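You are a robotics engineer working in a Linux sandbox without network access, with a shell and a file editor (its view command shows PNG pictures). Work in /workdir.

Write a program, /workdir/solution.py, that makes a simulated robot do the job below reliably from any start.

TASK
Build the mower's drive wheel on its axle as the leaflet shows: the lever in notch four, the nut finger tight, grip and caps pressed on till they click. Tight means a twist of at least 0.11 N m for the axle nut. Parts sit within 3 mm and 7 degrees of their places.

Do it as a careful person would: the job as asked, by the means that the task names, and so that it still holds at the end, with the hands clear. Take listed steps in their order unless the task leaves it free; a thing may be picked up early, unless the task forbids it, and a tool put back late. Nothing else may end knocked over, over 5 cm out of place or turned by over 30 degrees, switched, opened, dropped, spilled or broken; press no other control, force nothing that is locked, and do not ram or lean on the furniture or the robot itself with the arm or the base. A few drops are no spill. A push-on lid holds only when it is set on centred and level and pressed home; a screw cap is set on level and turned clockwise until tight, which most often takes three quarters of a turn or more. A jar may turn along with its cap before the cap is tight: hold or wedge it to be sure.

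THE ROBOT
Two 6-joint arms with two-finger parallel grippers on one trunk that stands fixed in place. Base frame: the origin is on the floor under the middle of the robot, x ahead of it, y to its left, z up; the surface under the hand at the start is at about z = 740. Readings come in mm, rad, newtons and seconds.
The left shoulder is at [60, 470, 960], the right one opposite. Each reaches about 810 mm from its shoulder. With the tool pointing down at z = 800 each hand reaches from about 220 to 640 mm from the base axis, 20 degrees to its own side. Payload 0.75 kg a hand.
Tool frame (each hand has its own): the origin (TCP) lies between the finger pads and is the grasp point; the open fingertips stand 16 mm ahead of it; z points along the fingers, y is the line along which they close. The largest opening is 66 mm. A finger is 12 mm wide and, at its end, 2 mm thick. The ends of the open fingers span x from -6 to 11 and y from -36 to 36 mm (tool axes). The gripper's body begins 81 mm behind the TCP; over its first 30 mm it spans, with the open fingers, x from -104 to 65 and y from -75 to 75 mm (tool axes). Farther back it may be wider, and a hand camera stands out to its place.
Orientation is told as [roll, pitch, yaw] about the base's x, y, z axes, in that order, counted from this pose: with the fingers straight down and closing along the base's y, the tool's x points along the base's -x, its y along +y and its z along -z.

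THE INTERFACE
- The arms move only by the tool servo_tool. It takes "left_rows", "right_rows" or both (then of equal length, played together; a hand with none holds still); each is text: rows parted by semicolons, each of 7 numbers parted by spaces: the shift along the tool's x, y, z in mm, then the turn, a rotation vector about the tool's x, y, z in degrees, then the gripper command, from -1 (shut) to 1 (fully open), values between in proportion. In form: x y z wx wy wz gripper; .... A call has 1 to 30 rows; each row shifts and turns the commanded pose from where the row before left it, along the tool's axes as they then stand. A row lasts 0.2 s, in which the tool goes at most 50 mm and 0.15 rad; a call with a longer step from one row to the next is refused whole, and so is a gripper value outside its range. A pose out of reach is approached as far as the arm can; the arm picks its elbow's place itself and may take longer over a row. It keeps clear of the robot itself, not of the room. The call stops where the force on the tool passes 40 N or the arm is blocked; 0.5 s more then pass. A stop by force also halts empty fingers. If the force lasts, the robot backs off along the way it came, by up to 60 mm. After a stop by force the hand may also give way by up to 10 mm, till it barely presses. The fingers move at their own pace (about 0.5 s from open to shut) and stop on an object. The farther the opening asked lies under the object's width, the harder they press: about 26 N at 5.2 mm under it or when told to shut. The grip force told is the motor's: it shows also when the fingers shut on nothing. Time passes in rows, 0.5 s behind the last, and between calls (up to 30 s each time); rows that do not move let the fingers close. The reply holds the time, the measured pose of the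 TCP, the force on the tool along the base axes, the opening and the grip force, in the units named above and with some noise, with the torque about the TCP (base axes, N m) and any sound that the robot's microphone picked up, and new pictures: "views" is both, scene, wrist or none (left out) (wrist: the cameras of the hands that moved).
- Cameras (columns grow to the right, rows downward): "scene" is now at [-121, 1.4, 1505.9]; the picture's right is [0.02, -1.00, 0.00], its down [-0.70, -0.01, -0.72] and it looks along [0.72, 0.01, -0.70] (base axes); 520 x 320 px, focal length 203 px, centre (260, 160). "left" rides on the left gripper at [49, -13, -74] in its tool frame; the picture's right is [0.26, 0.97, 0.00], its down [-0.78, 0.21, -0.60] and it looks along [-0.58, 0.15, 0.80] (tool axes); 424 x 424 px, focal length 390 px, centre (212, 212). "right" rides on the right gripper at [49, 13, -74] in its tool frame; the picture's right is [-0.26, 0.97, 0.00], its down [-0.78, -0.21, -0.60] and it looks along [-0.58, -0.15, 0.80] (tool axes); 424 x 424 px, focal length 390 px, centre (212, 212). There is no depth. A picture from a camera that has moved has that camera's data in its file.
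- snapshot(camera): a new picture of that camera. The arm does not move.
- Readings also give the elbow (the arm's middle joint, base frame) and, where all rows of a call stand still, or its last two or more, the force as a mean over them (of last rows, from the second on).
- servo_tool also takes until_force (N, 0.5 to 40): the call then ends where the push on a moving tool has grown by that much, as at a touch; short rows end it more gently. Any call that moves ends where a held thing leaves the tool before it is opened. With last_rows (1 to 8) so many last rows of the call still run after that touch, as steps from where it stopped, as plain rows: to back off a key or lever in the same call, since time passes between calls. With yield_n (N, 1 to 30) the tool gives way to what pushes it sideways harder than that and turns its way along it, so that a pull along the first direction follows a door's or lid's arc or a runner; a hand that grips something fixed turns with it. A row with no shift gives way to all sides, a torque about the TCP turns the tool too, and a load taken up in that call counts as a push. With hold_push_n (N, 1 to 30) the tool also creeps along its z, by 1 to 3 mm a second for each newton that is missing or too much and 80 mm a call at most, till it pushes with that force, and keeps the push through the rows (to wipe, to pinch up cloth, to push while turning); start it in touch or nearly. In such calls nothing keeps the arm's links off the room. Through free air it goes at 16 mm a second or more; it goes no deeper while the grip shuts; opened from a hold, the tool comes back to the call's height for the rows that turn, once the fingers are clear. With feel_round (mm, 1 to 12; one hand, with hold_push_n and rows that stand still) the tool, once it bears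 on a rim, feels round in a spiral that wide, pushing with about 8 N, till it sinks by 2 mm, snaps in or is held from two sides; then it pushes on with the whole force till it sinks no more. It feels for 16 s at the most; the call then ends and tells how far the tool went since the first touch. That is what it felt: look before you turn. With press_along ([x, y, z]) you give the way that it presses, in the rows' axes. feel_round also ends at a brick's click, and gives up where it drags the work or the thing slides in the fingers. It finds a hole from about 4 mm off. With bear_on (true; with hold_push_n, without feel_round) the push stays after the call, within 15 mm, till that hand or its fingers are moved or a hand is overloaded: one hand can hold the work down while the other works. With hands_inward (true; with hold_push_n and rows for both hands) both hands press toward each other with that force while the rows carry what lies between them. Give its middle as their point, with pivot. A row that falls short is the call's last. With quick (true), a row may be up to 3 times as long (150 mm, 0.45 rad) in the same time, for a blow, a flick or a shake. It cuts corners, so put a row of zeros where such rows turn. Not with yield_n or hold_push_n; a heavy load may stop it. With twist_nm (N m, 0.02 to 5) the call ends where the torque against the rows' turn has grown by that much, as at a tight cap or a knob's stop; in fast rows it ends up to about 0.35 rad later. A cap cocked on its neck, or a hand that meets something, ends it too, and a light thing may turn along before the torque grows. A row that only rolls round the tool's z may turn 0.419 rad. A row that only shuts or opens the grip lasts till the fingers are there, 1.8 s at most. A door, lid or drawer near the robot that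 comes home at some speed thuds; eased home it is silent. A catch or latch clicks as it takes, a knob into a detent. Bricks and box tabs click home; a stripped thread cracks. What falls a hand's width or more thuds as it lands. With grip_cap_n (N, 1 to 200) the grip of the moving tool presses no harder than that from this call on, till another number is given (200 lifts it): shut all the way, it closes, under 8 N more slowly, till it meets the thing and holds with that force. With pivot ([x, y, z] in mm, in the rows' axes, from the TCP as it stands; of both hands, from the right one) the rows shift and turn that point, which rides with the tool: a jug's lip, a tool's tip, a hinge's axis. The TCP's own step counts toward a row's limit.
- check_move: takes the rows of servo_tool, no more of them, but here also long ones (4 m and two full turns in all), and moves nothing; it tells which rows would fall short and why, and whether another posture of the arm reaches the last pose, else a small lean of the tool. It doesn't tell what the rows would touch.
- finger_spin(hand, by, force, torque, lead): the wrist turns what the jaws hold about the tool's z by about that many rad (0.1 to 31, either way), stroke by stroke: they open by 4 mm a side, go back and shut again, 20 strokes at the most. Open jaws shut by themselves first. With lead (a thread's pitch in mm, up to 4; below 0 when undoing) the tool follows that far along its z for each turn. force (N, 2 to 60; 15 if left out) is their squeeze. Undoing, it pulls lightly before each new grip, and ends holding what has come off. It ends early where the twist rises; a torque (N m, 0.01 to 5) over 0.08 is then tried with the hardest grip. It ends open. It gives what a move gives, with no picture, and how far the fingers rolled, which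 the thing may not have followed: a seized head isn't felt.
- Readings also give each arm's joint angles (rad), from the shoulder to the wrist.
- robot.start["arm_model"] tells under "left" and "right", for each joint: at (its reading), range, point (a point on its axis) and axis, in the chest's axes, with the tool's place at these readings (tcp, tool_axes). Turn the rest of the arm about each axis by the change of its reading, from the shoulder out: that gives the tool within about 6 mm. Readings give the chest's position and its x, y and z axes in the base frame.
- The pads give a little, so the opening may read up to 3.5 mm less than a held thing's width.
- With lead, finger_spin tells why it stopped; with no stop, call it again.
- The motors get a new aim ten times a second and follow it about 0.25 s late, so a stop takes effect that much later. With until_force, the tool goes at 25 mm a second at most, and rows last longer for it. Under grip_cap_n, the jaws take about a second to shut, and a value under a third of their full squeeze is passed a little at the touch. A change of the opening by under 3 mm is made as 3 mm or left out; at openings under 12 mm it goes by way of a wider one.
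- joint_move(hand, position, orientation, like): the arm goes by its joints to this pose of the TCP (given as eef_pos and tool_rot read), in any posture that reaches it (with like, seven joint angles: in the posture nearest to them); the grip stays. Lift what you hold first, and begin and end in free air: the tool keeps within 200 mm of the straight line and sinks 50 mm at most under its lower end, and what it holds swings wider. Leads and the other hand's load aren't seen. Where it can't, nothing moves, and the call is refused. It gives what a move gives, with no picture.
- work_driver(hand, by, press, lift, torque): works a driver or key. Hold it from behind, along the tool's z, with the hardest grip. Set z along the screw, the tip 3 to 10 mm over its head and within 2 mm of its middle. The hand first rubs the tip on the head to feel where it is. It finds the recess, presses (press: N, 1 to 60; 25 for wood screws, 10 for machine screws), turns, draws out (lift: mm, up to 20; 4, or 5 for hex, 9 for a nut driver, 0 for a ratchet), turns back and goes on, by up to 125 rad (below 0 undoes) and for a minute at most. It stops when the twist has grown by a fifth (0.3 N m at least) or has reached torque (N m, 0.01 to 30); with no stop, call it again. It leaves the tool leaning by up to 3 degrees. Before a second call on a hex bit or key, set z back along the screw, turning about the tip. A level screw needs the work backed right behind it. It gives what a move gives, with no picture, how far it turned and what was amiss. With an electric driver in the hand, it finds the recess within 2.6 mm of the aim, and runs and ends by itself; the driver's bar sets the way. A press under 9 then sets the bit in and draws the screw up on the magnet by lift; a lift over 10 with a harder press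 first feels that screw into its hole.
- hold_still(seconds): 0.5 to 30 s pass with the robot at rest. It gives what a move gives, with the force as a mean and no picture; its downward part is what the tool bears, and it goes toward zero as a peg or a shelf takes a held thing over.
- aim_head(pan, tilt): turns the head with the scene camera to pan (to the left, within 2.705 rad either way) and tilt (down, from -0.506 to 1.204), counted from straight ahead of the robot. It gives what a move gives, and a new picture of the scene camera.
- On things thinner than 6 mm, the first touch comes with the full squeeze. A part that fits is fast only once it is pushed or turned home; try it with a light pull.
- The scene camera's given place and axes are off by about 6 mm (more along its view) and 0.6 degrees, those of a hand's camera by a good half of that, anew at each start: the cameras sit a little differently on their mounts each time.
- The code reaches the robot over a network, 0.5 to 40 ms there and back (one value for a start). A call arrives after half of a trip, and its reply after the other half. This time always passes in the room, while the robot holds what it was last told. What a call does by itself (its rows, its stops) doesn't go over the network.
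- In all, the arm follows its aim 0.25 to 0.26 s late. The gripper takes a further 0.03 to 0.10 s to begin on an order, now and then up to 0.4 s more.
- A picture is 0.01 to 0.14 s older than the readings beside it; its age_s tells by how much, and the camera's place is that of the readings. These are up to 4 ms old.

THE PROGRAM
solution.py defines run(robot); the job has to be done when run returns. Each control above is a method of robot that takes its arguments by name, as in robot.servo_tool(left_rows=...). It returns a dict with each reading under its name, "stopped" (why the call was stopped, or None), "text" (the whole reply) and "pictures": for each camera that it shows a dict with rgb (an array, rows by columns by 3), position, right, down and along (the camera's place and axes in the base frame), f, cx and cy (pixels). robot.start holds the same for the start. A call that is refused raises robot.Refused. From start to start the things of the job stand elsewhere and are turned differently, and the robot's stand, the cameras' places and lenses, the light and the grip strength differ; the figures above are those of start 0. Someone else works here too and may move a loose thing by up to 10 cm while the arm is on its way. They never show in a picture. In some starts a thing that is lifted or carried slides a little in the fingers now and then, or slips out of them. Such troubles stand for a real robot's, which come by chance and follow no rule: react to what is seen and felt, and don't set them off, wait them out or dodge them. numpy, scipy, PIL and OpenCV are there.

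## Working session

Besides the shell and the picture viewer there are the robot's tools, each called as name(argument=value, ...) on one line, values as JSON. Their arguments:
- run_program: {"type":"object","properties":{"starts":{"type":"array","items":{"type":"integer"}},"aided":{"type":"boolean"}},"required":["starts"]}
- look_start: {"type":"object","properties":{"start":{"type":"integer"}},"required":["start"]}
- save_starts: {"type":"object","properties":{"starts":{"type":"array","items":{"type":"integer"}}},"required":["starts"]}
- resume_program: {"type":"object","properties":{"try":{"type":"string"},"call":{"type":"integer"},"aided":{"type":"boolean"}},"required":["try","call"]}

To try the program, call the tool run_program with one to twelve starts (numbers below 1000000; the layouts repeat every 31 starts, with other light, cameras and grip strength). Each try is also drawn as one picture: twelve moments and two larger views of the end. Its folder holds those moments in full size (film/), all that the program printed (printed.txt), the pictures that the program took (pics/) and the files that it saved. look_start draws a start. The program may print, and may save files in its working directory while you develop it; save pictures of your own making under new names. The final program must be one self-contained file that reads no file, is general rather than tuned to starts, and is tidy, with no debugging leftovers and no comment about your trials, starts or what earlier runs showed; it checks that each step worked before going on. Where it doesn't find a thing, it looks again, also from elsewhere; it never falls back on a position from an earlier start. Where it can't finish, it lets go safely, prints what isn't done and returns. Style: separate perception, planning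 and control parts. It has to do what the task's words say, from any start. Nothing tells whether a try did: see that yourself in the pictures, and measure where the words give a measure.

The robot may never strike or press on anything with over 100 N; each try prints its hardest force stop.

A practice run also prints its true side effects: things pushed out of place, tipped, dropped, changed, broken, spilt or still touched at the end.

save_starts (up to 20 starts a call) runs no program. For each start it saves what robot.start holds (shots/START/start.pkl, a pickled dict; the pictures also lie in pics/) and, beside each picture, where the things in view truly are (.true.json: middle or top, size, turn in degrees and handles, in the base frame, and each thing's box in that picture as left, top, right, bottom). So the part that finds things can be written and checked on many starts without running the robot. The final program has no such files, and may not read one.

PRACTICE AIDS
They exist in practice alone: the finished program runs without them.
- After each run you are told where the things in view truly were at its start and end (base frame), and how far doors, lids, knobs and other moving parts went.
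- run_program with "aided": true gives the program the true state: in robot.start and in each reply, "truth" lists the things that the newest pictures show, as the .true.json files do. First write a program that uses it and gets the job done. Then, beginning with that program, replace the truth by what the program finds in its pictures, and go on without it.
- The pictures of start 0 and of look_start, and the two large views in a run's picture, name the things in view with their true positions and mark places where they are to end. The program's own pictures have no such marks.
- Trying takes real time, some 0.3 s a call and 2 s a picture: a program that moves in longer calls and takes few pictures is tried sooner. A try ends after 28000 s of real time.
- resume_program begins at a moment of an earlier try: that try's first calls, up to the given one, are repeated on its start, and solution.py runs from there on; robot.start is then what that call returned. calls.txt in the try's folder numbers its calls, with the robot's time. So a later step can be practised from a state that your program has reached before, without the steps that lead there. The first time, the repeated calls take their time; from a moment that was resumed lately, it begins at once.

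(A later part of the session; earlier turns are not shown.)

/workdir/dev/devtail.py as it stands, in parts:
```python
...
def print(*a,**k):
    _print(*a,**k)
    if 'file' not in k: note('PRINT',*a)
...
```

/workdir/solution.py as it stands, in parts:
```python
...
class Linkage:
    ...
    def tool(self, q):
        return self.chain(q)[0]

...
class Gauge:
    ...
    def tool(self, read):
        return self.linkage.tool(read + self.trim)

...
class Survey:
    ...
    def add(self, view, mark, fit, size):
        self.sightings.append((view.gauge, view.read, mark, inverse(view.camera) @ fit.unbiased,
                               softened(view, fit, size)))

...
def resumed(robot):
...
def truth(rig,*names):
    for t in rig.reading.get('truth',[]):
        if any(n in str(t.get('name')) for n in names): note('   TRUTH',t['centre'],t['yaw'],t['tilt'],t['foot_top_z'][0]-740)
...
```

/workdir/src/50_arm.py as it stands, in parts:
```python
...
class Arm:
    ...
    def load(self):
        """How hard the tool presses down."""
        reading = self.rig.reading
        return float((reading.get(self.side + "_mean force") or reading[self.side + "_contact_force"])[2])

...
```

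View /workdir/v/b.png

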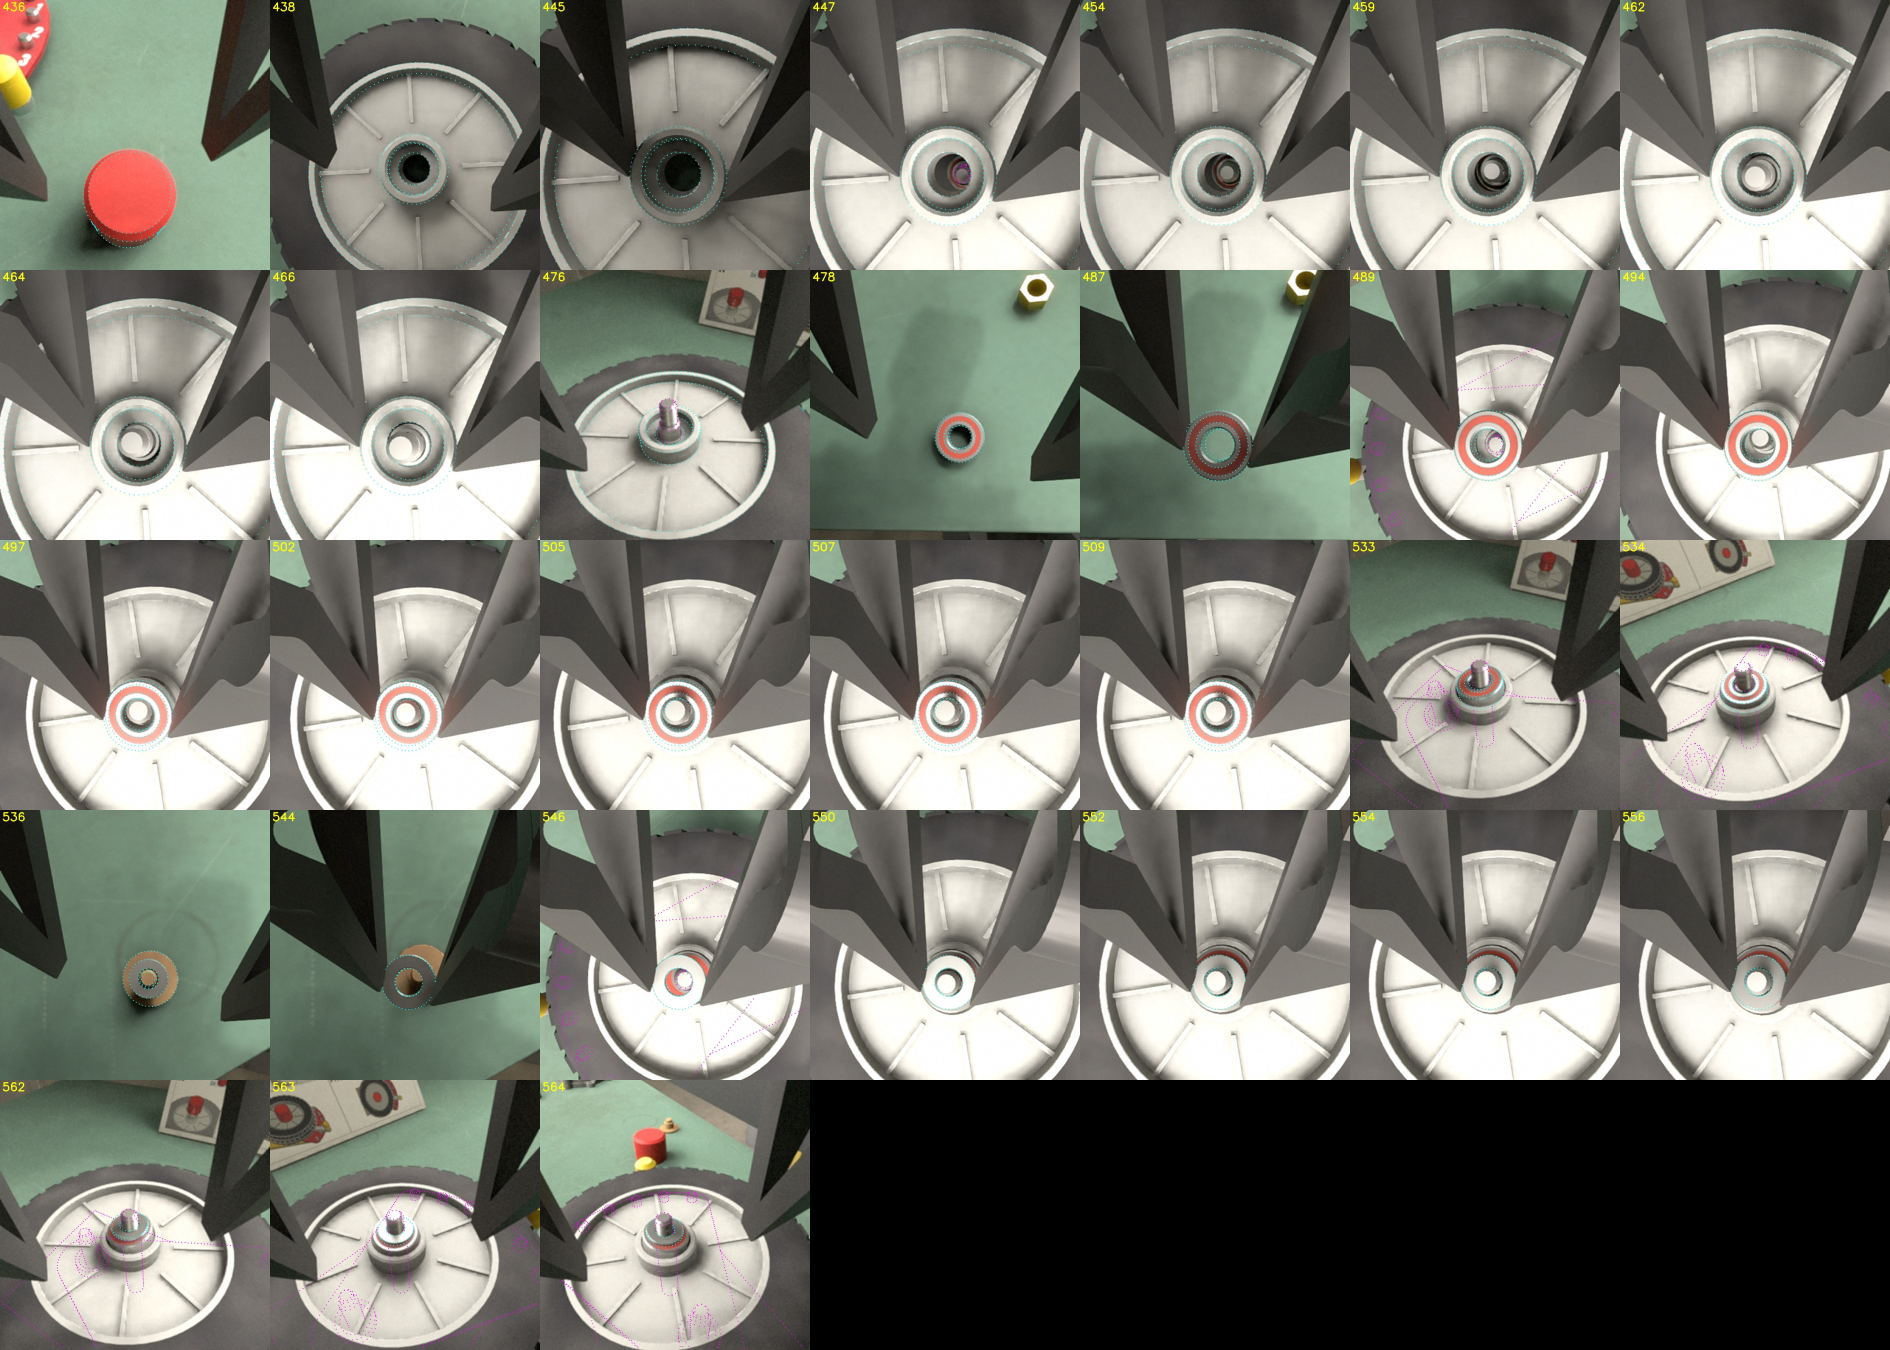

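```bash
cd /workdir && awk '$1>=487 && $1<=504' runs/021_start6/notes.txt | sed 's/  */ /g' | cut -c1-130; cat dev/lg.py; python3 - <<'E'
import pickle,numpy as np
np.set_printoptions(precision=1,suppress=True,linewidth=200)
for m in pickle.load(open('/workdir/runs/021_start6/moves.pkl','rb')):
    if 488<=m[-1]<=502: print(m[-1],m[3],'asked',m[4]*1000,'miss',m[5]*1000,'lead',(m[1]-m[2])*1000)
E
grep -h "dipped 95\|dipped 57\|dipped 44" runs/02[01]_*/notes.txt | sed 's/  */ /g' | cut -c1-60
```

```text
 487 held 0.8 327 26.1 [ 0.3 0. -0.4 -0.1 0.2 -0.1]
 489 held 0.83 327 26.1 [-0. -0. 0. 0.2 -0. 0.1]
 489 fixture 0.41 45 [ 0.3 -0.1 0. 0. 0. -0. ]
 491 line up [ 1.6 -1.8] 0.0
 492 line up [-0.2 0.3] 0.0
 493 dipped 95 95.4 [ 2.3 -0.4 25.5 -0.5 -0.4 0.7] [-1.5 2.6 0.2] 26.1 1054.8
 494 true 95.0 tilt 1 yaw -83.0
 495 STOP it sank and bears again, or is held from two sides
 496 sync [0.1 0.4 0.1]
 496 felt 84.6 [ 1.2 -0.6 14.7 -0.6 -0.6 0.8] [ 0.6 -1.3 -0.7] 26.1 1060.1
 497 true 79.0 tilt 14 yaw -85.0
 498 line up [-0.2 0.6] 0.0
 499 line up [-0.1 0.6] 0.0
 501 dipped 80 81.5 [ 0.6 0.3 11.5 0.2 0.2 0.2] [ 0.5 -1.6 1.4] 26.1 1066.0
 502 true 76.0 tilt 16 yaw -86.0
 503 STOP it sank and bears again, or is held from two sides
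 504 sync [-0.1 0.3 0.2]
 504 felt 75.6 [ 1.1 -0.3 5.6 0.4 0.1 0.2] [-0.6 1.4 -7.3] 26.1 1072.7
import pickle,sys,numpy as np
np.set_printoptions(precision=1,suppress=True,linewidth=220)
L=pickle.load(open('/workdir/runs/%s/log.pkl'%sys.argv[1],'rb'));a,b=int(sys.argv[2]),int(sys.argv[3]);off=int(sys.argv[4]) if len(sys.argv)>4 else 0
for i in range(a,b+1):
    if i-off>=len(L): break
    n,kw,r=L[i-off];s='left' if ('left_rows' in kw or kw.get('hand')=='left') else 'right';rows=kw.get(s+'_rows','').split(';')
    print(i,s[0],len(rows),'g',rows[-1].split()[-1] if rows[-1] else n,'t',r['clock'],np.array(r[s+'_eef_pos']),'F',np.array(r[s+'_contact_force']),'T',r[s+'_wrist_torque'],'w',r[s+'_gripper_width'],r[s+'_grasp_force'],r[s+'_joint angles'])
489 [-1.  1.  1.  1. -1. -1.] asked [-147.6  202.1 -691.7  569.8 -432.  3189.5] miss [  2.5   1.6   6.5  -4.  -11.4   6.1] lead [  1.  -11.7  -2.9   0.1  -5.4   2.3]
490 [ 1.  1.  1.  1. -1. -1.] asked [  2.4   9.3  22.2   0.  -35.2  -5.6] miss [  2.2   7.8 -18.9  -3.3  13.9   7.4] lead [  3.3  -4.9 -26.   -3.2  16.    5.8]
491 [ 1.  1. -1. -1.  1.  1.] asked [  2.5  13.6 -11.4  -1.1   1.1   2.6] miss [ 2.   4.3 -7.3 -3.7 -2.5 11. ] lead [  3.9  -5.6 -33.   -5.1   6.9   9.5]
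492 [ 1.  1. -1.  1. -1. -1.] asked [  0.    0.    0.    4.3 -12.   -2.3] miss [-1.4  0.3  0.8  3.   2.5 -1.5] lead [  2.5  -5.3 -32.2   5.3   8.5   0.6]
493 [ 1.  1. -1.  1. -1. -1.] asked [ 0.  13.9  0.   0.   0.   0. ] miss [-0.8  4.6  0.5 -9.   5.5 11. ] lead [  1.7  -3.8 -31.8  -3.7  14.   11.6]
498 [ 1.  1. -1. -1.  1.  1.] asked [  2.4   4.  -10.9 -20.1  15.1  30.3] miss [ 0.8  2.3  8.1 -4.4 -1.4  7.6] lead [  3.4  -6.1 -20.2  -6.8   7.3   9.8]
499 [ 1.  1. -1. -1.  1.  1.] asked [0.  0.  0.  0.  3.1 0. ] miss [-0.3 -0.2  0.4  2.2  2.6 -3.4] lead [  3.   -6.3 -19.8  -4.6  11.3   6.4]
500 [ 1.  1. -1. -1.  1.  1.] asked [0.  0.  0.  0.  2.9 0. ] miss [  0.   -3.2   7.5   0.7 -11.8  -3.5] lead [  3.1  -9.5 -12.3  -3.9  -2.2   2.9]
501 [ 1.  1. -1. -1.  1.  1.] asked [ 0.  17.8  0.   0.   0.   0. ] miss [-1.8 11.  -7.   2.6 10.1 -0.5] lead [  1.3   2.5 -19.3  -1.3   7.9   2.3]
 62 dipped 95 86.2 [-0.9 -1.3 68.1 -0.9 0.6 -0.2] [-3.4 -4.8
 94 dipped 57 54.5 [ 0.4 -0. 36.5 0.2 0.3 -0.4] [ 0.5 -0.4 0
 136 dipped 95 90.2 [-1.4 -0.4 64.3 -0.4 0.4 0.2] [ 2. 0.2 -
 167 dipped 44 40.1 [-0.5 0.7 13.6 0.1 0.5 -0.3] [-3.4 -0.8 
 205 dipped 95 89.9 [-1.8 0.7 49. 0.1 1.1 0.3] [-2.2 2. 1.7]
 254 dipped 57 53.6 [-1.3 -1.1 19.7 -0.5 0.3 -0.2] [2.2 3.3 
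 56 dipped 95 92.8 [ 0.6 0. 74.7 0.3 -0. 0.2] [1. 0.8 0.8] 1
 90 dipped 57 52.5 [-1.6 -1.2 34.8 -0.4 0.6 0. ] [-1.5 -1.6 
 139 dipped 95 87.6 [-1.9 -1.3 61.6 -0.7 0.8 0.1] [-4.2 -1.8
 172 dipped 44 42.1 [-0.2 0.2 16. 0. -0.1 0.2] [-1.2 0.4 4.5
 204 dipped 95 89.6 [-0. -0.9 48.6 -0.5 0.1 0.2] [-4.9 -3.6 
 251 dipped 57 52.2 [-1.7 -1.4 18.4 -0.7 0.8 0. ] [-2.1 -2.4
 286 dipped 95 88.3 [-1.3 -1.4 38.3 -0.7 0.4 0.2] [-2.5 -2.5
 336 dipped 57 54.3 [-0.9 -1. 17.4 0. 0.1 0. ] [-1.8 -1.4 0.
 371 dipped 57 56.3 [-1.1 -0.3 4.7 0.3 0.2 -0. ] [-2.8 -3.5 
 60 dipped 95 92.1 [ 0.5 -1.4 74.3 -0.2 -0.3 -0.1] [-0.7 -1.
 88 dipped 57 51.9 [-1.3 -0.5 34.3 0.2 0.1 0. ] [-1.7 -2.1 -
 145 dipped 95 91.4 [-0.4 -0.8 65.4 -0.3 -0.1 -0.2] [1.2 0.9
 177 dipped 44 42.9 [-0.5 -0.3 16.7 -0.1 0.1 -0. ] [1.1 0. 6
 221 dipped 95 87.6 [-0.2 -0.3 46.6 -0.4 0.8 -0. ] [-4.7 -4.
 276 dipped 57 53.7 [-0.6 0.1 20. -0.2 0.2 0.2] [-0.6 -0.1 1
 316 dipped 95 90.6 [-0.6 -0.2 40.7 -0.4 0.1 -0.2] [-2.8 -3.
 372 dipped 57 51.8 [-1. -0.2 14.9 -0. 0.1 0. ] [-2.7 -2.4 1
 400 dipped 57 55.3 [-0.4 -0.6 4. 0.1 0.2 -0. ] [-1.5 -1.1 2
 59 dipped 95 91.1 [-0.1 -0. 73.3 -0.4 0.1 0.3] [ 0.2 -0.2 1
 453 dipped 95 91.3 [-0.8 0.8 60.4 0.2 -0.2 -0.2] [-2.3 4.2 
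 493 dipped 95 95.4 [ 2.3 -0.4 25.5 -0.5 -0.4 0.7] [-1.5 2.6
 549 dipped 95 91.6 [-0.3 1.4 11.6 0.3 0.4 0.2] [-0.9 1.6 1.
```

```bash
cd /workdir && cat > dev/names.py <<'E'
import symtable,builtins,sys,ast
src=open(sys.argv[1] if len(sys.argv)>1 else '/workdir/solution.py').read();top=symtable.symtable(src,'s','exec')
known={s.get_name() for s in top.get_symbols() if s.is_assigned() or s.is_imported() or s.is_namespace()}|set(dir(builtins))
used=set()
def walk(t):
    for s in t.get_symbols():
        if s.is_referenced() and (s.is_global() or t is top):
            used.add(s.get_name())
            if s.get_name() not in known: print('undefined',s.get_name(),'in',t.get_name())
    for c in t.get_children(): walk(c)
walk(top)
tree=ast.parse(src);attrs={n.attr for n in ast.walk(tree) if isinstance(n,ast.Attribute)}
print('unused globals',sorted(known-used-set(dir(builtins))))
print('unused methods',sorted({f.name for c in ast.walk(tree) if isinstance(c,ast.ClassDef) for f in c.body if isinstance(f,ast.FunctionDef) and f.name not in attrs and not f.name.startswith('__')}))
E
python3 dev/names.py
```

```text
unused globals ['_ty']
unused methods ['forget']
```

run_program(starts=[0,1,3,5,6,7,9,10,17,20], aided=true)

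```text
start 0: the program ran to its end; ended at 1676 s after 1013 calls; force stops 2, the hardest at 41 N; side effects: none; picture: runs/022_start0/film.png
truly, at the start (base frame, mm): height lever middle [540.0, -368.0, 753.0], turned -75.0 degrees; dust shield middle [549.0, -151.0, 747.0], turned -151.0 degrees; pinion gear middle [296.0, -416.0, 747.0], turned 118.0 degrees; ball bearing middle [277.0, 214.0, 744.0], turned 83.0 degrees; ball bearing middle [226.0, 68.0, 744.0], turned 42.0 degrees; spacer sleeve middle [342.0, 323.0, 750.0], turned 62.0 degrees; drive wheel middle [502.0, 235.0, 763.0], turned 79.0 degrees; lever grip middle [437.0, -221.0, 751.0], turned -98.0 degrees; pinion cap middle [301.0, -250.0, 744.0], turned 27.0 degrees; hub cap middle [324.0, -156.0, 758.0], turned -170.0 degrees
truly, at the end (base frame, mm): height lever middle [383.0, -77.0, 771.0], turned -106.0 degrees; ball bearing middle [400.0, -15.0, 814.0], turned -73.0 degrees; drive wheel middle [400.0, -15.0, 793.0], turned -179.0 degrees; steel washer middle [400.0, -15.0, 820.0], turned 63.0 degrees; lever grip middle [364.0, -141.0, 780.0], turned 150.0 degrees; axle nut middle [400.0, -15.0, 827.0], turned 95.0 degrees; hub cap middle [400.0, -15.0, 822.0], turned -61.0 degrees; crank gear middle [450.0, -620.0, 751.0], turned -55.0 degrees; sump cover middle [302.0, -714.0, 766.0], turned -90.0 degrees; camshaft middle [470.0, -710.0, 784.0], turned -140.0 degrees; drive pulley middle [525.0, -615.0, 749.0], turned -90.0 degrees
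the ball bearing stands 13 mm above its seat
the ball bearing is not in the fingers, which stand at 0 mm

start 1: the program ran to its end; ended at 1569 s after 948 calls; force stops 2, the hardest at 44 N; side effects: none; picture: runs/022_start1/film.png
truly, at the start (base frame, mm): height lever middle [644.0, -341.0, 753.0], turned 86.0 degrees; dust shield middle [396.0, -226.0, 747.0], turned -87.0 degrees; ball bearing middle [548.0, 26.0, 744.0], turned 13.0 degrees; ball bearing middle [515.0, 380.0, 744.0], turned 163.0 degrees; drive wheel middle [437.0, 189.0, 763.0], turned 85.0 degrees; lever grip middle [263.0, -116.0, 751.0], turned -73.0 degrees; hub cap middle [513.0, -270.0, 758.0], turned 144.0 degrees
truly, at the end (base frame, mm): height lever middle [383.0, -77.0, 771.0], turned -105.0 degrees; ball bearing middle [400.0, -15.0, 814.0], turned 85.0 degrees; drive wheel middle [400.0, -14.0, 793.0], turned -168.0 degrees; steel washer middle [400.0, -15.0, 820.0], turned 6.0 degrees; lever grip middle [365.0, -142.0, 780.0], turned -10.0 degrees; axle nut middle [400.0, -15.0, 827.0], turned 95.0 degrees; hub cap middle [400.0, -14.0, 822.0], turned 70.0 degrees; crank gear middle [450.0, -620.0, 751.0], turned -55.0 degrees; sump cover middle [302.0, -714.0, 766.0], turned -90.0 degrees; camshaft middle [470.0, -710.0, 784.0], turned -140.0 degrees; drive pulley middle [525.0, -615.0, 749.0], turned -90.0 degrees
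the pinion cap is not where it was

start 3: the program ran to its end; ended at 874 s after 474 calls; force stops 0; side effects: wh wheel is still touched; picture: runs/022_start3/film.png
truly, at the start (base frame, mm): bronze bushing middle [458.0, -300.0, 748.0], turned -77.0 degrees; height lever middle [402.0, -586.0, 753.0], turned 28.0 degrees; dust shield middle [572.0, -351.0, 747.0], turned -67.0 degrees; pinion gear middle [358.0, -471.0, 747.0], turned -13.0 degrees; ball bearing middle [407.0, 55.0, 744.0], turned 113.0 degrees; drive wheel middle [574.0, 174.0, 763.0], turned -175.0 degrees; steel washer middle [300.0, 205.0, 755.0], turned -90.0 degrees; lever grip middle [459.0, -446.0, 751.0], turned 49.0 degrees; axle nut middle [391.0, 99.0, 745.0], turned 167.0 degrees; hub cap middle [594.0, -205.0, 758.0], turned 138.0 degrees; leaflet middle [806.0, -153.0, 873.0], turned -90.0 degrees
truly, at the end (base frame, mm): height lever middle [433.0, -227.0, 771.0], turned -106.0 degrees; dust shield middle [450.0, -165.0, 773.0], turned -90.0 degrees; ball bearing middle [407.0, 55.0, 744.0], turned 113.0 degrees; drive wheel middle [509.0, 10.0, 785.0], turned -119.0 degrees; axle nut middle [391.0, 99.0, 745.0], turned 167.0 degrees; leaflet middle [806.0, -153.0, 873.0], turned -90.0 degrees
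the right arm was stopped on its way: stopped in row 7 (right hand): the arm was blocked; the commanded pose is now the measured one
Trouble('the right arm was stopped: stopped in row 12 (right hand): the arm was blocked; the commanded pose is now the measured one')

start 5: the program ran to its end; ended at 1905 s after 1141 calls; force stops 2, the hardest at 40 N; side effects: none; picture: runs/022_start5/film.png
truly, at the start (base frame, mm): bronze bushing middle [594.0, -173.0, 748.0], turned -8.0 degrees; height lever middle [685.0, -401.0, 753.0], turned -104.0 degrees; dust shield middle [444.0, -289.0, 747.0], turned 122.0 degrees; pinion gear middle [321.0, -178.0, 747.0], turned 63.0 degrees; ball bearing middle [592.0, 28.0, 744.0], turned 111.0 degrees; ball bearing middle [321.0, 360.0, 744.0], turned -86.0 degrees; spacer sleeve middle [368.0, 99.0, 750.0], turned 29.0 degrees; drive wheel middle [540.0, 175.0, 763.0], turned 7.0 degrees; steel washer middle [300.0, 305.0, 755.0], turned -90.0 degrees; lever grip middle [354.0, -502.0, 751.0], turned -15.0 degrees; axle nut middle [467.0, 327.0, 745.0], turned 18.0 degrees; hub cap middle [600.0, -113.0, 758.0], turned 59.0 degrees
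truly, at the end (base frame, mm): ball bearing middle [450.0, -65.0, 814.0], turned 152.0 degrees; drive wheel middle [450.0, -65.0, 793.0], turned 92.0 degrees; steel washer middle [450.0, -65.0, 820.0], turned 78.0 degrees; lever grip middle [414.0, -192.0, 780.0], turned -18.0 degrees; axle nut middle [450.0, -65.0, 827.0], turned 151.0 degrees; hub cap middle [450.0, -65.0, 822.0], turned 69.0 degrees; sump cover middle [352.0, -764.0, 766.0], turned -90.0 degrees; crank gear middle [500.0, -670.0, 751.0], turned -55.0 degrees; drive pulley middle [575.0, -665.0, 749.0], turned -90.0 degrees
the ball bearing stands 33 mm above its seat
the pinion gear is not in the fingers, which stand at 0 mm
the ball bearing stands 4 mm above its seat
the axle nut is not in the fingers, which stand at 0 mm

start 6: the program ran to its end; ended at 2077 s after 837 calls; force stops 1, the hardest at 43 N; side effects: wh bearing1 on the floor; picture: runs/022_start6/film.png
truly, at the start (base frame, mm): height lever middle [497.0, -496.0, 753.0], turned -87.0 degrees; dust shield middle [374.0, -333.0, 747.0], turned 70.0 degrees; bronze washer middle [255.0, -400.0, 755.0], turned -90.0 degrees; pinion gear middle [428.0, -592.0, 747.0], turned -58.0 degrees; ball bearing middle [585.0, -97.0, 744.0], turned -113.0 degrees; ball bearing middle [234.0, 105.0, 744.0], turned 121.0 degrees; spacer sleeve middle [399.0, 16.0, 750.0], turned 153.0 degrees; drive wheel middle [492.0, 206.0, 763.0], turned 144.0 degrees; lever grip middle [492.0, -330.0, 751.0], turned -167.0 degrees; pinion cap middle [274.0, -448.0, 744.0], turned 39.0 degrees; hub cap middle [511.0, -101.0, 758.0], turned -88.0 degrees
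truly, at the end (base frame, mm): height lever middle [383.0, -177.0, 771.0], turned -105.0 degrees; spacer sleeve middle [400.0, -115.0, 800.0], turned 15.0 degrees; drive wheel middle [400.0, -115.0, 794.0], turned -22.0 degrees; lever grip middle [365.0, -242.0, 780.0], turned -165.0 degrees; hub cap middle [321.0, -329.0, 758.0], turned 34.0 degrees; leaflet middle [760.0, -208.0, 873.0], turned -90.0 degrees
the height lever is not in the fingers, which stand at 0 mm
the lever grip is not where it was
the ball bearing is not in the fingers, which stand at 0 mm
the ball bearing does not show on its shaft
no way to take the ball bearing
no way to take the ball bearing
no way to take the ball bearing
no way to take the ball bearing
the ball bearing is not in the fingers, which stand at 38 mm
the ball bearing is not in the fingers, which stand at 37 mm
the ball bearing is not in the fingers, which stand at 38 mm
Trouble('the ball bearing could not be seated')

start 7: the program ran to its end; ended at 1877 s after 1058 calls; force stops 3, the hardest at 44 N; side effects: none; picture: runs/022_start7/film.png
truly, at the start (base frame, mm): height lever middle [663.0, -365.0, 753.0], turned -100.0 degrees; dust shield middle [530.0, -236.0, 747.0], turned 148.0 degrees; bronze washer middle [355.0, -300.0, 755.0], turned -90.0 degrees; pinion gear middle [365.0, -387.0, 747.0], turned -16.0 degrees; ball bearing middle [419.0, 450.0, 744.0], turned 145.0 degrees; ball bearing middle [437.0, 365.0, 744.0], turned 164.0 degrees; spacer sleeve middle [583.0, 377.0, 750.0], turned 112.0 degrees; drive wheel middle [560.0, 223.0, 763.0], turned 8.0 degrees; steel washer middle [350.0, 355.0, 755.0], turned -90.0 degrees; lever grip middle [441.0, -521.0, 751.0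], turned 117.0 degrees; hub cap middle [361.0, 60.0, 758.0], turned 88.0 degrees
truly, at the end (base frame, mm): height lever middle [483.0, -77.0, 771.0], turned -106.0 degrees; drive wheel middle [500.0, -15.0, 793.0], turned 96.0 degrees; lever grip middle [464.0, -142.0, 780.0], turned -57.0 degrees; hub cap middle [500.0, -15.0, 822.0], turned 144.0 degrees; sump cover middle [402.0, -714.0, 766.0], turned -90.0 degrees; crank gear middle [550.0, -620.0, 751.0], turned -55.0 degrees; camshaft middle [570.0, -710.0, 784.0], turned -140.0 degrees; drive pulley middle [625.0, -615.0, 749.0], turned -90.0 degrees
the ball bearing stands 14 mm above its seat
the ball bearing stands 13 mm above its seat
the ball bearing is not where it was

start 9: the program ran to its end; ended at 790 s after 364 calls; force stops 2, the hardest at 47 N; side effects: none; picture: runs/022_start9/film.png
truly, at the start (base frame, mm): bronze bushing middle [628.0, -286.0, 748.0], turned 112.0 degrees; height lever middle [300.0, -212.0, 753.0], turned 125.0 degrees; dust shield middle [450.0, -339.0, 747.0], turned -99.0 degrees; pinion gear middle [234.0, -458.0, 747.0], turned 78.0 degrees; ball bearing middle [238.0, -74.0, 744.0], turned -42.0 degrees; ball bearing middle [404.0, 329.0, 744.0], turned -19.0 degrees; drive wheel middle [422.0, 164.0, 763.0], turned -80.0 degrees; steel washer middle [250.0, 255.0, 755.0], turned -90.0 degrees; lever grip middle [448.0, -472.0, 751.0], turned -54.0 degrees; pinion cap middle [479.0, -241.0, 744.0], turned 78.0 degrees; hub cap middle [507.0, 3.0, 758.0], turned 140.0 degrees
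truly, at the end (base frame, mm): bronze bushing middle [400.0, -73.0, 766.0], turned 41.0 degrees; height lever middle [383.0, -177.0, 771.0], turned -106.0 degrees; dust shield middle [569.0, -107.0, 747.0], turned -143.0 degrees; bronze washer middle [255.0, -400.0, 755.0], turned -90.0 degrees; pinion gear middle [234.0, -458.0, 747.0], turned 78.0 degrees; ball bearing middle [238.0, -74.0, 744.0], turned -42.0 degrees; ball bearing middle [404.0, 329.0, 744.0], turned -19.0 degrees; drive wheel middle [422.0, 164.0, 763.0], turned -80.0 degrees; lever grip middle [448.0, -472.0, 751.0], turned -54.0 degrees; pinion cap middle [479.0, -241.0, 744.0], turned 78.0 degrees; hub cap middle [507.0, 3.0, 758.0], turned 140.0 degrees; leaflet middle [760.0, -203.0, 873.0], turned -90.0 degrees
the dust shield stands 29 mm above its seat
the dust shield stands 29 mm above its seat
the dust shield stands 29 mm above its seat
the right arm was stopped: stopped in row 9 (right hand): the force on the tool passed its limit at 45 N (the readings are from after the stop); the commanded pose is now the measured one
the dust shield stands 29 mm above its seat
the dust shield stands 29 mm above its seat
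the dust shield stands 29 mm above its seat
the right arm was stopped: stopped in row 6 (right hand): the force on the tool passed its limit at 47 N (the readings are from after the stop); the commanded pose is now the measured one
Trouble('the dust shield could not be seated')

start 10: the program ran to its end; ended at 1712 s after 895 calls; force stops 1, the hardest at 42 N; side effects: none; picture: runs/022_start10/film.png
truly, at the start (base frame, mm): bronze bushing middle [394.0, -121.0, 748.0], turned 23.0 degrees; height lever middle [489.0, -294.0, 753.0], turned -45.0 degrees; dust shield middle [409.0, -492.0, 747.0], turned -172.0 degrees; bronze washer middle [355.0, -400.0, 755.0], turned -90.0 degrees; pinion gear middle [604.0, -432.0, 747.0], turned -68.0 degrees; ball bearing middle [353.0, 111.0, 744.0], turned 73.0 degrees; ball bearing middle [354.0, -213.0, 744.0], turned -108.0 degrees; spacer sleeve middle [355.0, 348.0, 750.0], turned 116.0 degrees; drive wheel middle [516.0, 236.0, 763.0], turned 21.0 degrees; steel washer middle [350.0, 255.0, 755.0], turned -90.0 degrees; lever grip middle [727.0, -460.0, 751.0], turned 169.0 degrees; pinion cap middle [514.0, -496.0, 744.0], turned -164.0 degrees; axle nut middle [524.0, 74.0, 745.0], turned -166.0 degrees; hub cap middle [674.0, -280.0, 758.0], turned 19.0 degrees
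truly, at the end (base frame, mm): height lever middle [483.0, -177.0, 771.0], turned -105.0 degrees; drive wheel middle [500.0, -115.0, 793.0], turned -119.0 degrees; lever grip middle [465.0, -242.0, 780.0], turned -42.0 degrees; axle nut middle [500.0, -115.0, 827.0], turned 119.0 degrees; hub cap middle [500.0, -115.0, 822.0], turned 54.0 degrees; sump cover middle [402.0, -814.0, 766.0], turned -90.0 degrees; crank gear middle [550.0, -720.0, 751.0], turned -55.0 degrees
the spacer sleeve is not where it was
the drive wheel does not show on its shaft
the axle nut is not in the fingers, which stand at 0 mm
the axle nut is not in the fingers, which stand at 0 mm
the axle nut is not in the fingers, which stand at 0 mm
the axle nut is not in the fingers, which stand at 0 mm

start 17: the program ran to its end; ended at 2255 s after 1238 calls; force stops 6, the hardest at 64 N; side effects: none; picture: runs/022_start17/film.png
truly, at the start (base frame, mm): height lever middle [670.0, -217.0, 753.0], turned 4.0 degrees; dust shield middle [465.0, -402.0, 747.0], turned -88.0 degrees; bronze washer middle [405.0, -250.0, 755.0], turned -90.0 degrees; pinion gear middle [468.0, -85.0, 747.0], turned 72.0 degrees; ball bearing middle [397.0, -43.0, 744.0], turned -170.0 degrees; ball bearing middle [412.0, 56.0, 744.0], turned 146.0 degrees; spacer sleeve middle [370.0, 123.0, 750.0], turned -69.0 degrees; drive wheel middle [588.0, 306.0, 763.0], turned -20.0 degrees; lever grip middle [387.0, -112.0, 751.0], turned -88.0 degrees; pinion cap middle [556.0, -375.0, 744.0], turned -50.0 degrees; axle nut middle [358.0, 236.0, 745.0], turned 177.0 degrees; hub cap middle [666.0, -44.0, 758.0], turned -12.0 degrees
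truly, at the end (base frame, mm): height lever middle [533.0, -27.0, 771.0], turned -105.0 degrees; ball bearing middle [550.0, 35.0, 815.0], turned 36.0 degrees; drive wheel middle [550.0, 35.0, 794.0], turned 61.0 degrees; steel washer middle [550.0, 35.0, 821.0], turned 48.0 degrees; lever grip middle [515.0, -92.0, 780.0], turned -81.0 degrees; axle nut middle [550.0, 35.0, 828.0], turned -84.0 degrees; hub cap middle [666.0, -44.0, 758.0], turned -12.0 degrees; sump cover middle [452.0, -664.0, 766.0], turned -90.0 degrees; leaflet middle [882.0, -25.0, 873.0], turned -90.0 degrees; crank gear middle [600.0, -570.0, 751.0], turned -55.0 degrees; camshaft middle [620.0, -660.0, 784.0], turned -140.0 degrees
the ball bearing stands 8 mm above its seat
the ball bearing is not in the fingers, which stand at 8 mm
the ball bearing is not in the fingers, which stand at 0 mm
the axle nut is not in the fingers, which stand at 0 mm
the axle nut is not in the fingers, which stand at 0 mm
the axle nut is not in the fingers, which stand at 0 mm
the axle nut is not in the fingers, which stand at 0 mm
the axle nut is not in the fingers, which stand at 0 mm
the axle nut is not in the fingers, which stand at 0 mm
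the axle nut is not in the fingers, which stand at 29 mm
the axle nut is not in the fingers, which stand at 0 mm
Trouble('the axle nut could not be seated')

start 20: the program ran to its end; ended at 866 s after 427 calls; force stops 0; side effects: wh wheel is still touched; picture: runs/022_start20/film.png
truly, at the start (base frame, mm): bronze bushing middle [391.0, -185.0, 748.0], turned 179.0 degrees; height lever middle [624.0, -351.0, 753.0], turned -49.0 degrees; dust shield middle [581.0, -637.0, 747.0], turned -120.0 degrees; bronze washer middle [355.0, -450.0, 755.0], turned -90.0 degrees; pinion gear middle [422.0, -524.0, 747.0], turned -35.0 degrees; ball bearing middle [397.0, -6.0, 744.0], turned 103.0 degrees; ball bearing middle [385.0, -85.0, 744.0], turned 84.0 degrees; spacer sleeve middle [478.0, 305.0, 750.0], turned 9.0 degrees; drive wheel middle [566.0, 126.0, 763.0], turned 167.0 degrees; steel washer middle [350.0, 205.0, 755.0], turned -90.0 degrees; lever grip middle [365.0, -567.0, 751.0], turned 133.0 degrees; pinion cap middle [691.0, -515.0, 744.0], turned -33.0 degrees; axle nut middle [318.0, 49.0, 745.0], turned -21.0 degrees; hub cap middle [617.0, -504.0, 758.0], turned -23.0 degrees
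truly, at the end (base frame, mm): height lever middle [483.0, -227.0, 771.0], turned -105.0 degrees; dust shield middle [500.0, -165.0, 773.0], turned -89.0 degrees; pinion gear middle [500.0, -123.0, 784.0], turned -111.0 degrees; ball bearing middle [397.0, -6.0, 744.0], turned 103.0 degrees; drive wheel middle [509.0, 33.0, 782.0], turned -117.0 degrees; hub cap middle [617.0, -504.0, 758.0], turned -23.0 degrees; leaflet middle [829.0, -135.0, 873.0], turned -98.0 degrees
the right arm was stopped on its way: stopped in row 7 (right hand): the arm was blocked; the commanded pose is now the measured one
Trouble('the right arm was stopped: stopped in row 10 (right hand): the arm was blocked; the commanded pose is now the measured one')
```

```bash
cd /workdir; cat > nut <<'E'
#!/bin/bash
# compact nut trace
awk '/CHECKPOINT axle nut/{p=1} /CHECKPOINT hub/{p=0} p' /workdir/runs/$1/notes.txt | grep -v "line up\|fixture\|confirm\|lower\|sync\|hunt" | sed 's/  */ /g; s/\([0-9]\.[0-9]\)[0-9][0-9][0-9]*/\1/g; s/; the commanded.*//' | awk '/ true /{printf "  => %s %s %s",$3,$5,$7;next} {printf "\n%s",$0}' | cut -c1-170
E
chmod +x nut; ./nut 022_start0 | grep -v " held " | head -70
```

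```text
 594 CHECKPOINT axle nut
 594 axle nut left cost 0.7 lean 7.0 via None
 600 shut axle nut 16.2 off [ 0.8 0. 1.1 -0.8 -2.4 -0.1]
 609 dipped 92.6 [ 0.2 -0.1 9.7 0.4 0.3 0.4] [-3.6 3.9 2.4] 16.2 1154.3  => 92.0 0 -105.0
 611 down 92.7 [ 0.4 -0.2 9.8 -0.2 0. 0.5] [ 2.7 -2.8 1.1] 16.2 1156.0  => 92.0 0 -105.0
 613 down 92.5 [ 0.4 -0.2 9.6 -0.4 -0.1 0.3] [-1.3 3.1 8.5] 16.2 1157.8  => 92.0 0 -105.0
 614 sweep [-50. 40. 60.]
 615 stroke 0 -35 [-0.06, -0.04, 0.03] 92.0 [ 0.7 -0.2 9.1 -0.2 -0.3 -34.3] [-4.8 6.8 2.1] 16.2 1160.1  => 92.0 0 -140.0
 621 again 92.3 [ 0.3 -0.1 9.4 -0.5 0.2 25.6] [ 2.9 -4.2 -2.1] 16.2 1167.0  => 92.0 0 -140.0
 623 stroke 26 -35 [-0.08, -0.05, 0.05] 91.9 [ 0.2 -0.6 9. -0.3 -0.1 -34.2] [-5.4 6.2 1.2] 16.2 1170.0  => 91.0 0 160.0
 629 again 92.3 [ 0.4 -0.3 9.4 -0.6 0.2 25.4] [ 1.9 -2.5 -3.7] 16.2 1176.8  => 91.0 0 160.0
 631 stroke 26 -35 [-0.1, -0.04, 0.03] 91.7 [ 0.4 -0.5 8.8 -0.2 -0.2 -34.3] [-5.7 8. 2. ] 16.2 1179.8  => 91.0 0 100.0
 638 again 91.5 [ 0.3 -0.3 8.6 -0.4 0. 25.1] [ 3.9 -6. -0.7] 16.2 1187.7  => 91.0 0 100.0
 640 stroke 25 -35 [-0.1, 0.02, -0.01] 91.2 [ 0.3 -0.4 8.3 -0.1 -0.1 -34.1] [-5.3 6.4 2.2] 16.2 1190.7  => 91.0 0 40.0
 647 again 91.7 [ 0.3 -0.2 8.8 -0.5 0.3 25.6] [ 3.2 -3.4 -1.8] 16.2 1198.8  => 91.0 0 40.0
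 649 stroke 26 -35 [-0.1, -0.04, 0.06] 91.1 [ 0.1 -0.5 8.2 -0.3 0. -34.4] [-5. 7. 1.6] 16.2 1201.8  => 91.0 0 -20.0
 656 again 91.3 [ 0.4 -0.4 8.4 -0.7 0. 25.3] [ 2.3 -4.7 -2.2] 16.2 1209.8  => 91.0 0 -20.0
 658 stroke 25 -35 [-0.12, -0.01, 0.03] 90.8 [ 0.3 -0.7 7.9 -0.2 -0.1 -34.2] [-5.7 6.2 1.7] 16.2 1212.8  => 90.0 0 -80.0
 665 again 90.9 [ 0.4 -0. 8. -0.5 0.2 25.5] [ 4.2 -8.2 -0.1] 16.2 1220.7  => 90.0 0 -80.0
 667 stroke 26 -35 [0.0, -0.01, 0.03] 90.5 [ 0.3 -0.6 7.6 -0.4 -0.1 -34.2] [-3.5 6.3 1.9] 16.2 1223.7  => 90.0 0 -140.0
 674 again 90.7 [ 0.3 -0.2 7.8 -0.6 0.3 25.1] [ 4.8 -5.8 -0.4] 16.2 1231.6  => 90.0 0 -140.0
 676 stroke 25 -35 [-0.12, -0.01, 0.02] 90.2 [ 0.3 -0.5 7.3 -0. 0.2 -34.4] [-5.3 9.3 1.3] 16.2 1235.0  => 90.0 0 160.0
 683 again 90.2 [ 0.3 -0.3 7.3 -0.3 0.1 25.3] [ 3.5 -4.3 -1.9] 16.2 1243.2  => 90.0 0 160.0
 685 stroke 25 -35 [-0.08, -0.05, 0.03] 89.8 [ 0.2 -0.5 6.9 -0.1 -0.1 -34.2] [-5.6 7.1 2.2] 16.2 1246.1  => 90.0 0 100.0
 692 again 90.2 [ 0.5 -0.1 7.3 -0.3 0.2 25.5] [ 3. -4.4 -0.7] 16.2 1253.8  => 90.0 0 100.0
 694 stroke 26 -35 [0.07, 0.0, 0.05] 89.8 [ 0.1 -0.6 6.9 -0.1 0.1 -34.2] [-4.1 6. 1.2] 16.2 1256.8  => 89.0 0 40.0
 701 again 90.0 [ 0.3 -0.2 7.1 -0.3 0.1 25.4] [ 2.4 -4.5 -1.9] 16.2 1264.8  => 89.0 0 40.0
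 703 stroke 26 -35 [0.08, -0.07, 0.03] 89.4 [ 0.2 -0.6 6.5 -0.1 0. -34.4] [-6.1 9.7 3.2] 16.2 1267.8  => 89.0 0 -20.0
 710 again 89.7 [ 0.4 -0.1 6.8 -0.3 -0. 25.4] [ 2.8 -3.9 -2.3] 16.2 1275.7  => 89.0 0 -20.0
 712 stroke 25 -35 [-0.06, -0.13, 0.02] 89.1 [ 0.1 -0.6 6.2 -0.1 0.3 -34.2] [-6.6 7.6 3.3] 16.2 1278.7  => 89.0 0 -80.0
 719 again 89.3 [ 0.4 -0.1 6.4 -0.2 -0.1 25.5] [ 2.5 -4.4 -1.5] 16.2 1286.8  => 89.0 0 -80.0
 721 stroke 26 -35 [-0.11, -0.04, 0.03] 89.0 [ 0.2 -0.7 6.1 0. 0.2 -34.7] [-7.4 9.1 2.6] 16.2 1289.8  => 89.0 0 -140.0
 728 again 89.3 [ 0.6 -0.2 6.4 -0.2 0. 24.9] [ 4.6 -6.4 0.5] 16.2 1297.7  => 89.0 0 -140.0
 730 stroke 25 -35 [-0.07, -0.07, 0.03] 88.8 [ 0.3 -0.8 5.9 0. 0.3 -34.4] [-7.7 9.1 2.8] 16.2 1300.7  => 88.0 0 160.0
 737 again 88.8 [ 0.3 -0.1 5.9 -0.2 -0. 24.9] [ 5.4 -7.1 0.5] 16.2 1308.6  => 88.0 0 160.0
 739 stroke 25 -35 [-0.02, -0.05, 0.01] 88.3 [ 0.3 -0.7 5.4 0. 0.1 -34.3] [-7. 9.8 2.8] 16.2 1311.6  => 88.0 0 100.0
 746 again 88.7 [ 0.6 -0.2 5.8 -0.2 0. 25.5] [ 4.6 -6.6 -0.5] 16.2 1319.5  => 88.0 0 100.0
 748 stroke 26 -35 [-0.15, -0.03, 0.02] 88.3 [ 0.2 -0.5 5.4 -0.1 -0. -34.5] [-6.5 9.8 1.8] 16.2 1322.5  => 88.0 0 40.0
 755 again 88.4 [ 0.4 -0.2 5.5 -0.2 0.1 25.4] [ 3.5 -3.9 -1.7] 16.2 1330.2  => 88.0 0 40.0
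 757 stroke 26 -35 [-0.08, -0.11, 0.02] 87.7 [ 0.2 -0.4 4.9 -0.2 0.1 -34.3] [-6.7 9.4 2.2] 16.2 1333.2  => 88.0 0 -20.0
 764 again 88.2 [ 0.4 -0. 5.3 -0.4 0.1 25.5] [ 3.1 -3.8 -2.4] 16.2 1341.2  => 88.0 0 -20.0
 766 stroke 26 -35 [-0.06, -0.08, 0.04] 87.6 [ 0.3 -0.6 4.8 -0.1 0.1 -34.2] [-7.5 8.8 3.9] 16.2 1344.2  => 87.0 0 -80.0
 773 again 87.9 [ 0.5 -0.2 5.1 -0.3 -0.2 25.6] [ 3.2 -5.5 -1.9] 16.2 1352.1  => 87.0 0 -80.0
 775 stroke 26 -35 [-0.08, -0.04, 0.0] 87.3 [ 0.5 -0.6 4.4 -0.1 0.2 -34.3] [-7.4 9.7 3.4] 16.2 1355.1  => 87.0 0 -140.0
 782 again 87.6 [ 0.2 -0.1 4.7 -0.3 -0. 25.2] [ 4.9 -6.7 -0.2] 16.2 1363.1  => 87.0 0 -140.0
 784 stroke 25 -35 [-0.07, -0.14, 0.02] 87.0 [ 0.2 -0.5 4.1 -0. 0. -34.5] [-8.1 9.6 4.2] 16.2 1366.1  => 87.0 0 160.0
 790 again 87.6 [ 0.5 -0.2 4.7 -0.3 0.2 25.3] [ 3.6 -5. -1.4] 16.2 1372.9  => 87.0 0 160.0
 792 stroke 25 -35 [-0.05, -0.08, 0.06] 87.2 [ 0.3 -0.7 4.3 -0.1 0.2 -34.4] [-7.2 9.7 3.2] 16.2 1375.9  => 87.0 0 100.0
 799 again 87.5 [ 0.2 -0.2 4.6 -0.4 -0. 25. ] [ 4.2 -6.5 -0.3] 16.2 1383.6  => 87.0 0 100.0
 801 stroke 25 -35 [-0.04, -0.04, 0.01] 86.6 [ 0.3 -0.7 3.7 -0.2 -0. -34.6] [-8. 10. 3.1] 16.2 1386.6  => 86.0 0 40.0
 807 again 86.9 [ 0.4 -0.4 4. -0.4 -0. 25.1] [ 2.8 -4.5 -2.2] 16.2 1393.5  => 86.0 0 40.0
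 809 stroke 25 -35 [-0.1, -0.07, 0.0] 86.3 [ 0.1 -0.4 3.4 -0.1 0.2 -34.7] [-7.6 9.2 4.3] 16.2 1396.5  => 86.0 0 -20.0
 815 again 87.0 [ 0.6 -0.4 4.1 -0.2 0. 25.1] [ 2.6 -5.3 -1.1] 16.2 1403.3  => 86.0 0 -20.0
 817 stroke 25 -35 [0.12, 0.01, 0.01] 86.6 [ 0.1 -0.7 3.7 -0.2 0.1 -34.4] [-4.4 4.5 4.1] 16.2 1406.2  => 86.0 0 -80.0
 824 again 86.4 [ 0.5 -0.3 3.5 -0.6 0. 25. ] [ 5. -7. 0.2] 16.2 1414.3  => 86.0 0 -80.0
 826 stroke 25 -35 [-0.08, -0.04, 0.03] 86.0 [ 0.5 -0.5 3.1 -0.1 -0. -34.6] [-7.9 9.9 4.7] 16.2 1417.3  => 86.0 0 -140.0
 833 again 86.3 [ 0.5 0. 3.4 -0.4 0. 25.1] [ 6. -9. -0.5] 16.2 1425.4  => 86.0 0 -140.0
 835 stroke 25 -35 [-0.05, -0.02, 0.01] 85.7 [ 0.2 -0.5 2.8 -0.3 -0.1 -34.3] [-7. 8.7 3.4] 16.2 1428.4  => 85.0 0 160.0
 842 again 86.1 [ 0.7 -0. 3.2 -0.4 0.2 25.6] [ 1. -0.5 -6.4] 16.2 1436.3  => 85.0 0 161.0
 844 stroke 26 -35 [-0.05, -0.05, 0.01] 85.7 [ 0.2 -0.5 2.8 -0.1 0.2 -34.6] [-7.6 9.8 3.5] 16.2 1439.3  => 85.0 0 100.0
 851 again 85.8 [ 0.3 -0.2 2.9 -0.4 -0. 25. ] [ 3.7 -4.8 0.3] 16.2 1447.2  => 85.0 0 100.0
 853 stroke 25 -35 [-0.09, 0.03, 0.01] 85.2 [ 0.2 -0.4 2.3 -0. 0.1 -34.5] [-7.8 9.3 3.9] 16.2 1450.2  => 85.0 0 40.0
 860 again 85.2 [ 0.1 -0.2 2.3 -0.3 0.1 25. ] [ 3. -5.4 -1. ] 16.2 1458.1  => 85.0 0 40.0
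 862 stroke 25 -35 [-0.06, -0.01, 0.05] 84.7 [ 0.4 -0.2 1.8 -0.1 0. -34.5] [-7.3 9.1 4. ] 16.2 1461.1  => 85.0 0 -20.0
 869 again 85.0 [ 0.3 -0.2 2.1 -0.6 -0.1 25. ] [ 4.9 -6.8 -1.1] 16.2 1468.8  => 85.0 0 -20.0
 871 stroke 25 -35 [-0.07, 0.02, 0.02] 84.6 [ 0.4 -0.5 1.7 0. 0.1 -34.5] [-7. 10.3 3. ] 16.2 1471.8  => 84.0 0 -80.0
 878 again 84.8 [ 0.5 -0.2 1.9 -0.4 -0.1 25.2] [ 4.7 -6.1 -0.8] 16.2 1479.8  => 84.0 0 -80.0
 880 stroke 25 -35 [-0.02, -0.06, 0.04] 84.2 [ 0.2 -0.5 1.3 -0. 0.2 -34.1] [-7.2 10.3 3.3] 16.2 1482.8  => 84.0 0 -140.0
 887 again 84.5 [ 0.4 -0. 1.6 -0.5 -0.1 25.5] [ 5.7 -7.2 0.7] 16.2 1490.7  => 84.0 0 -140.0
```

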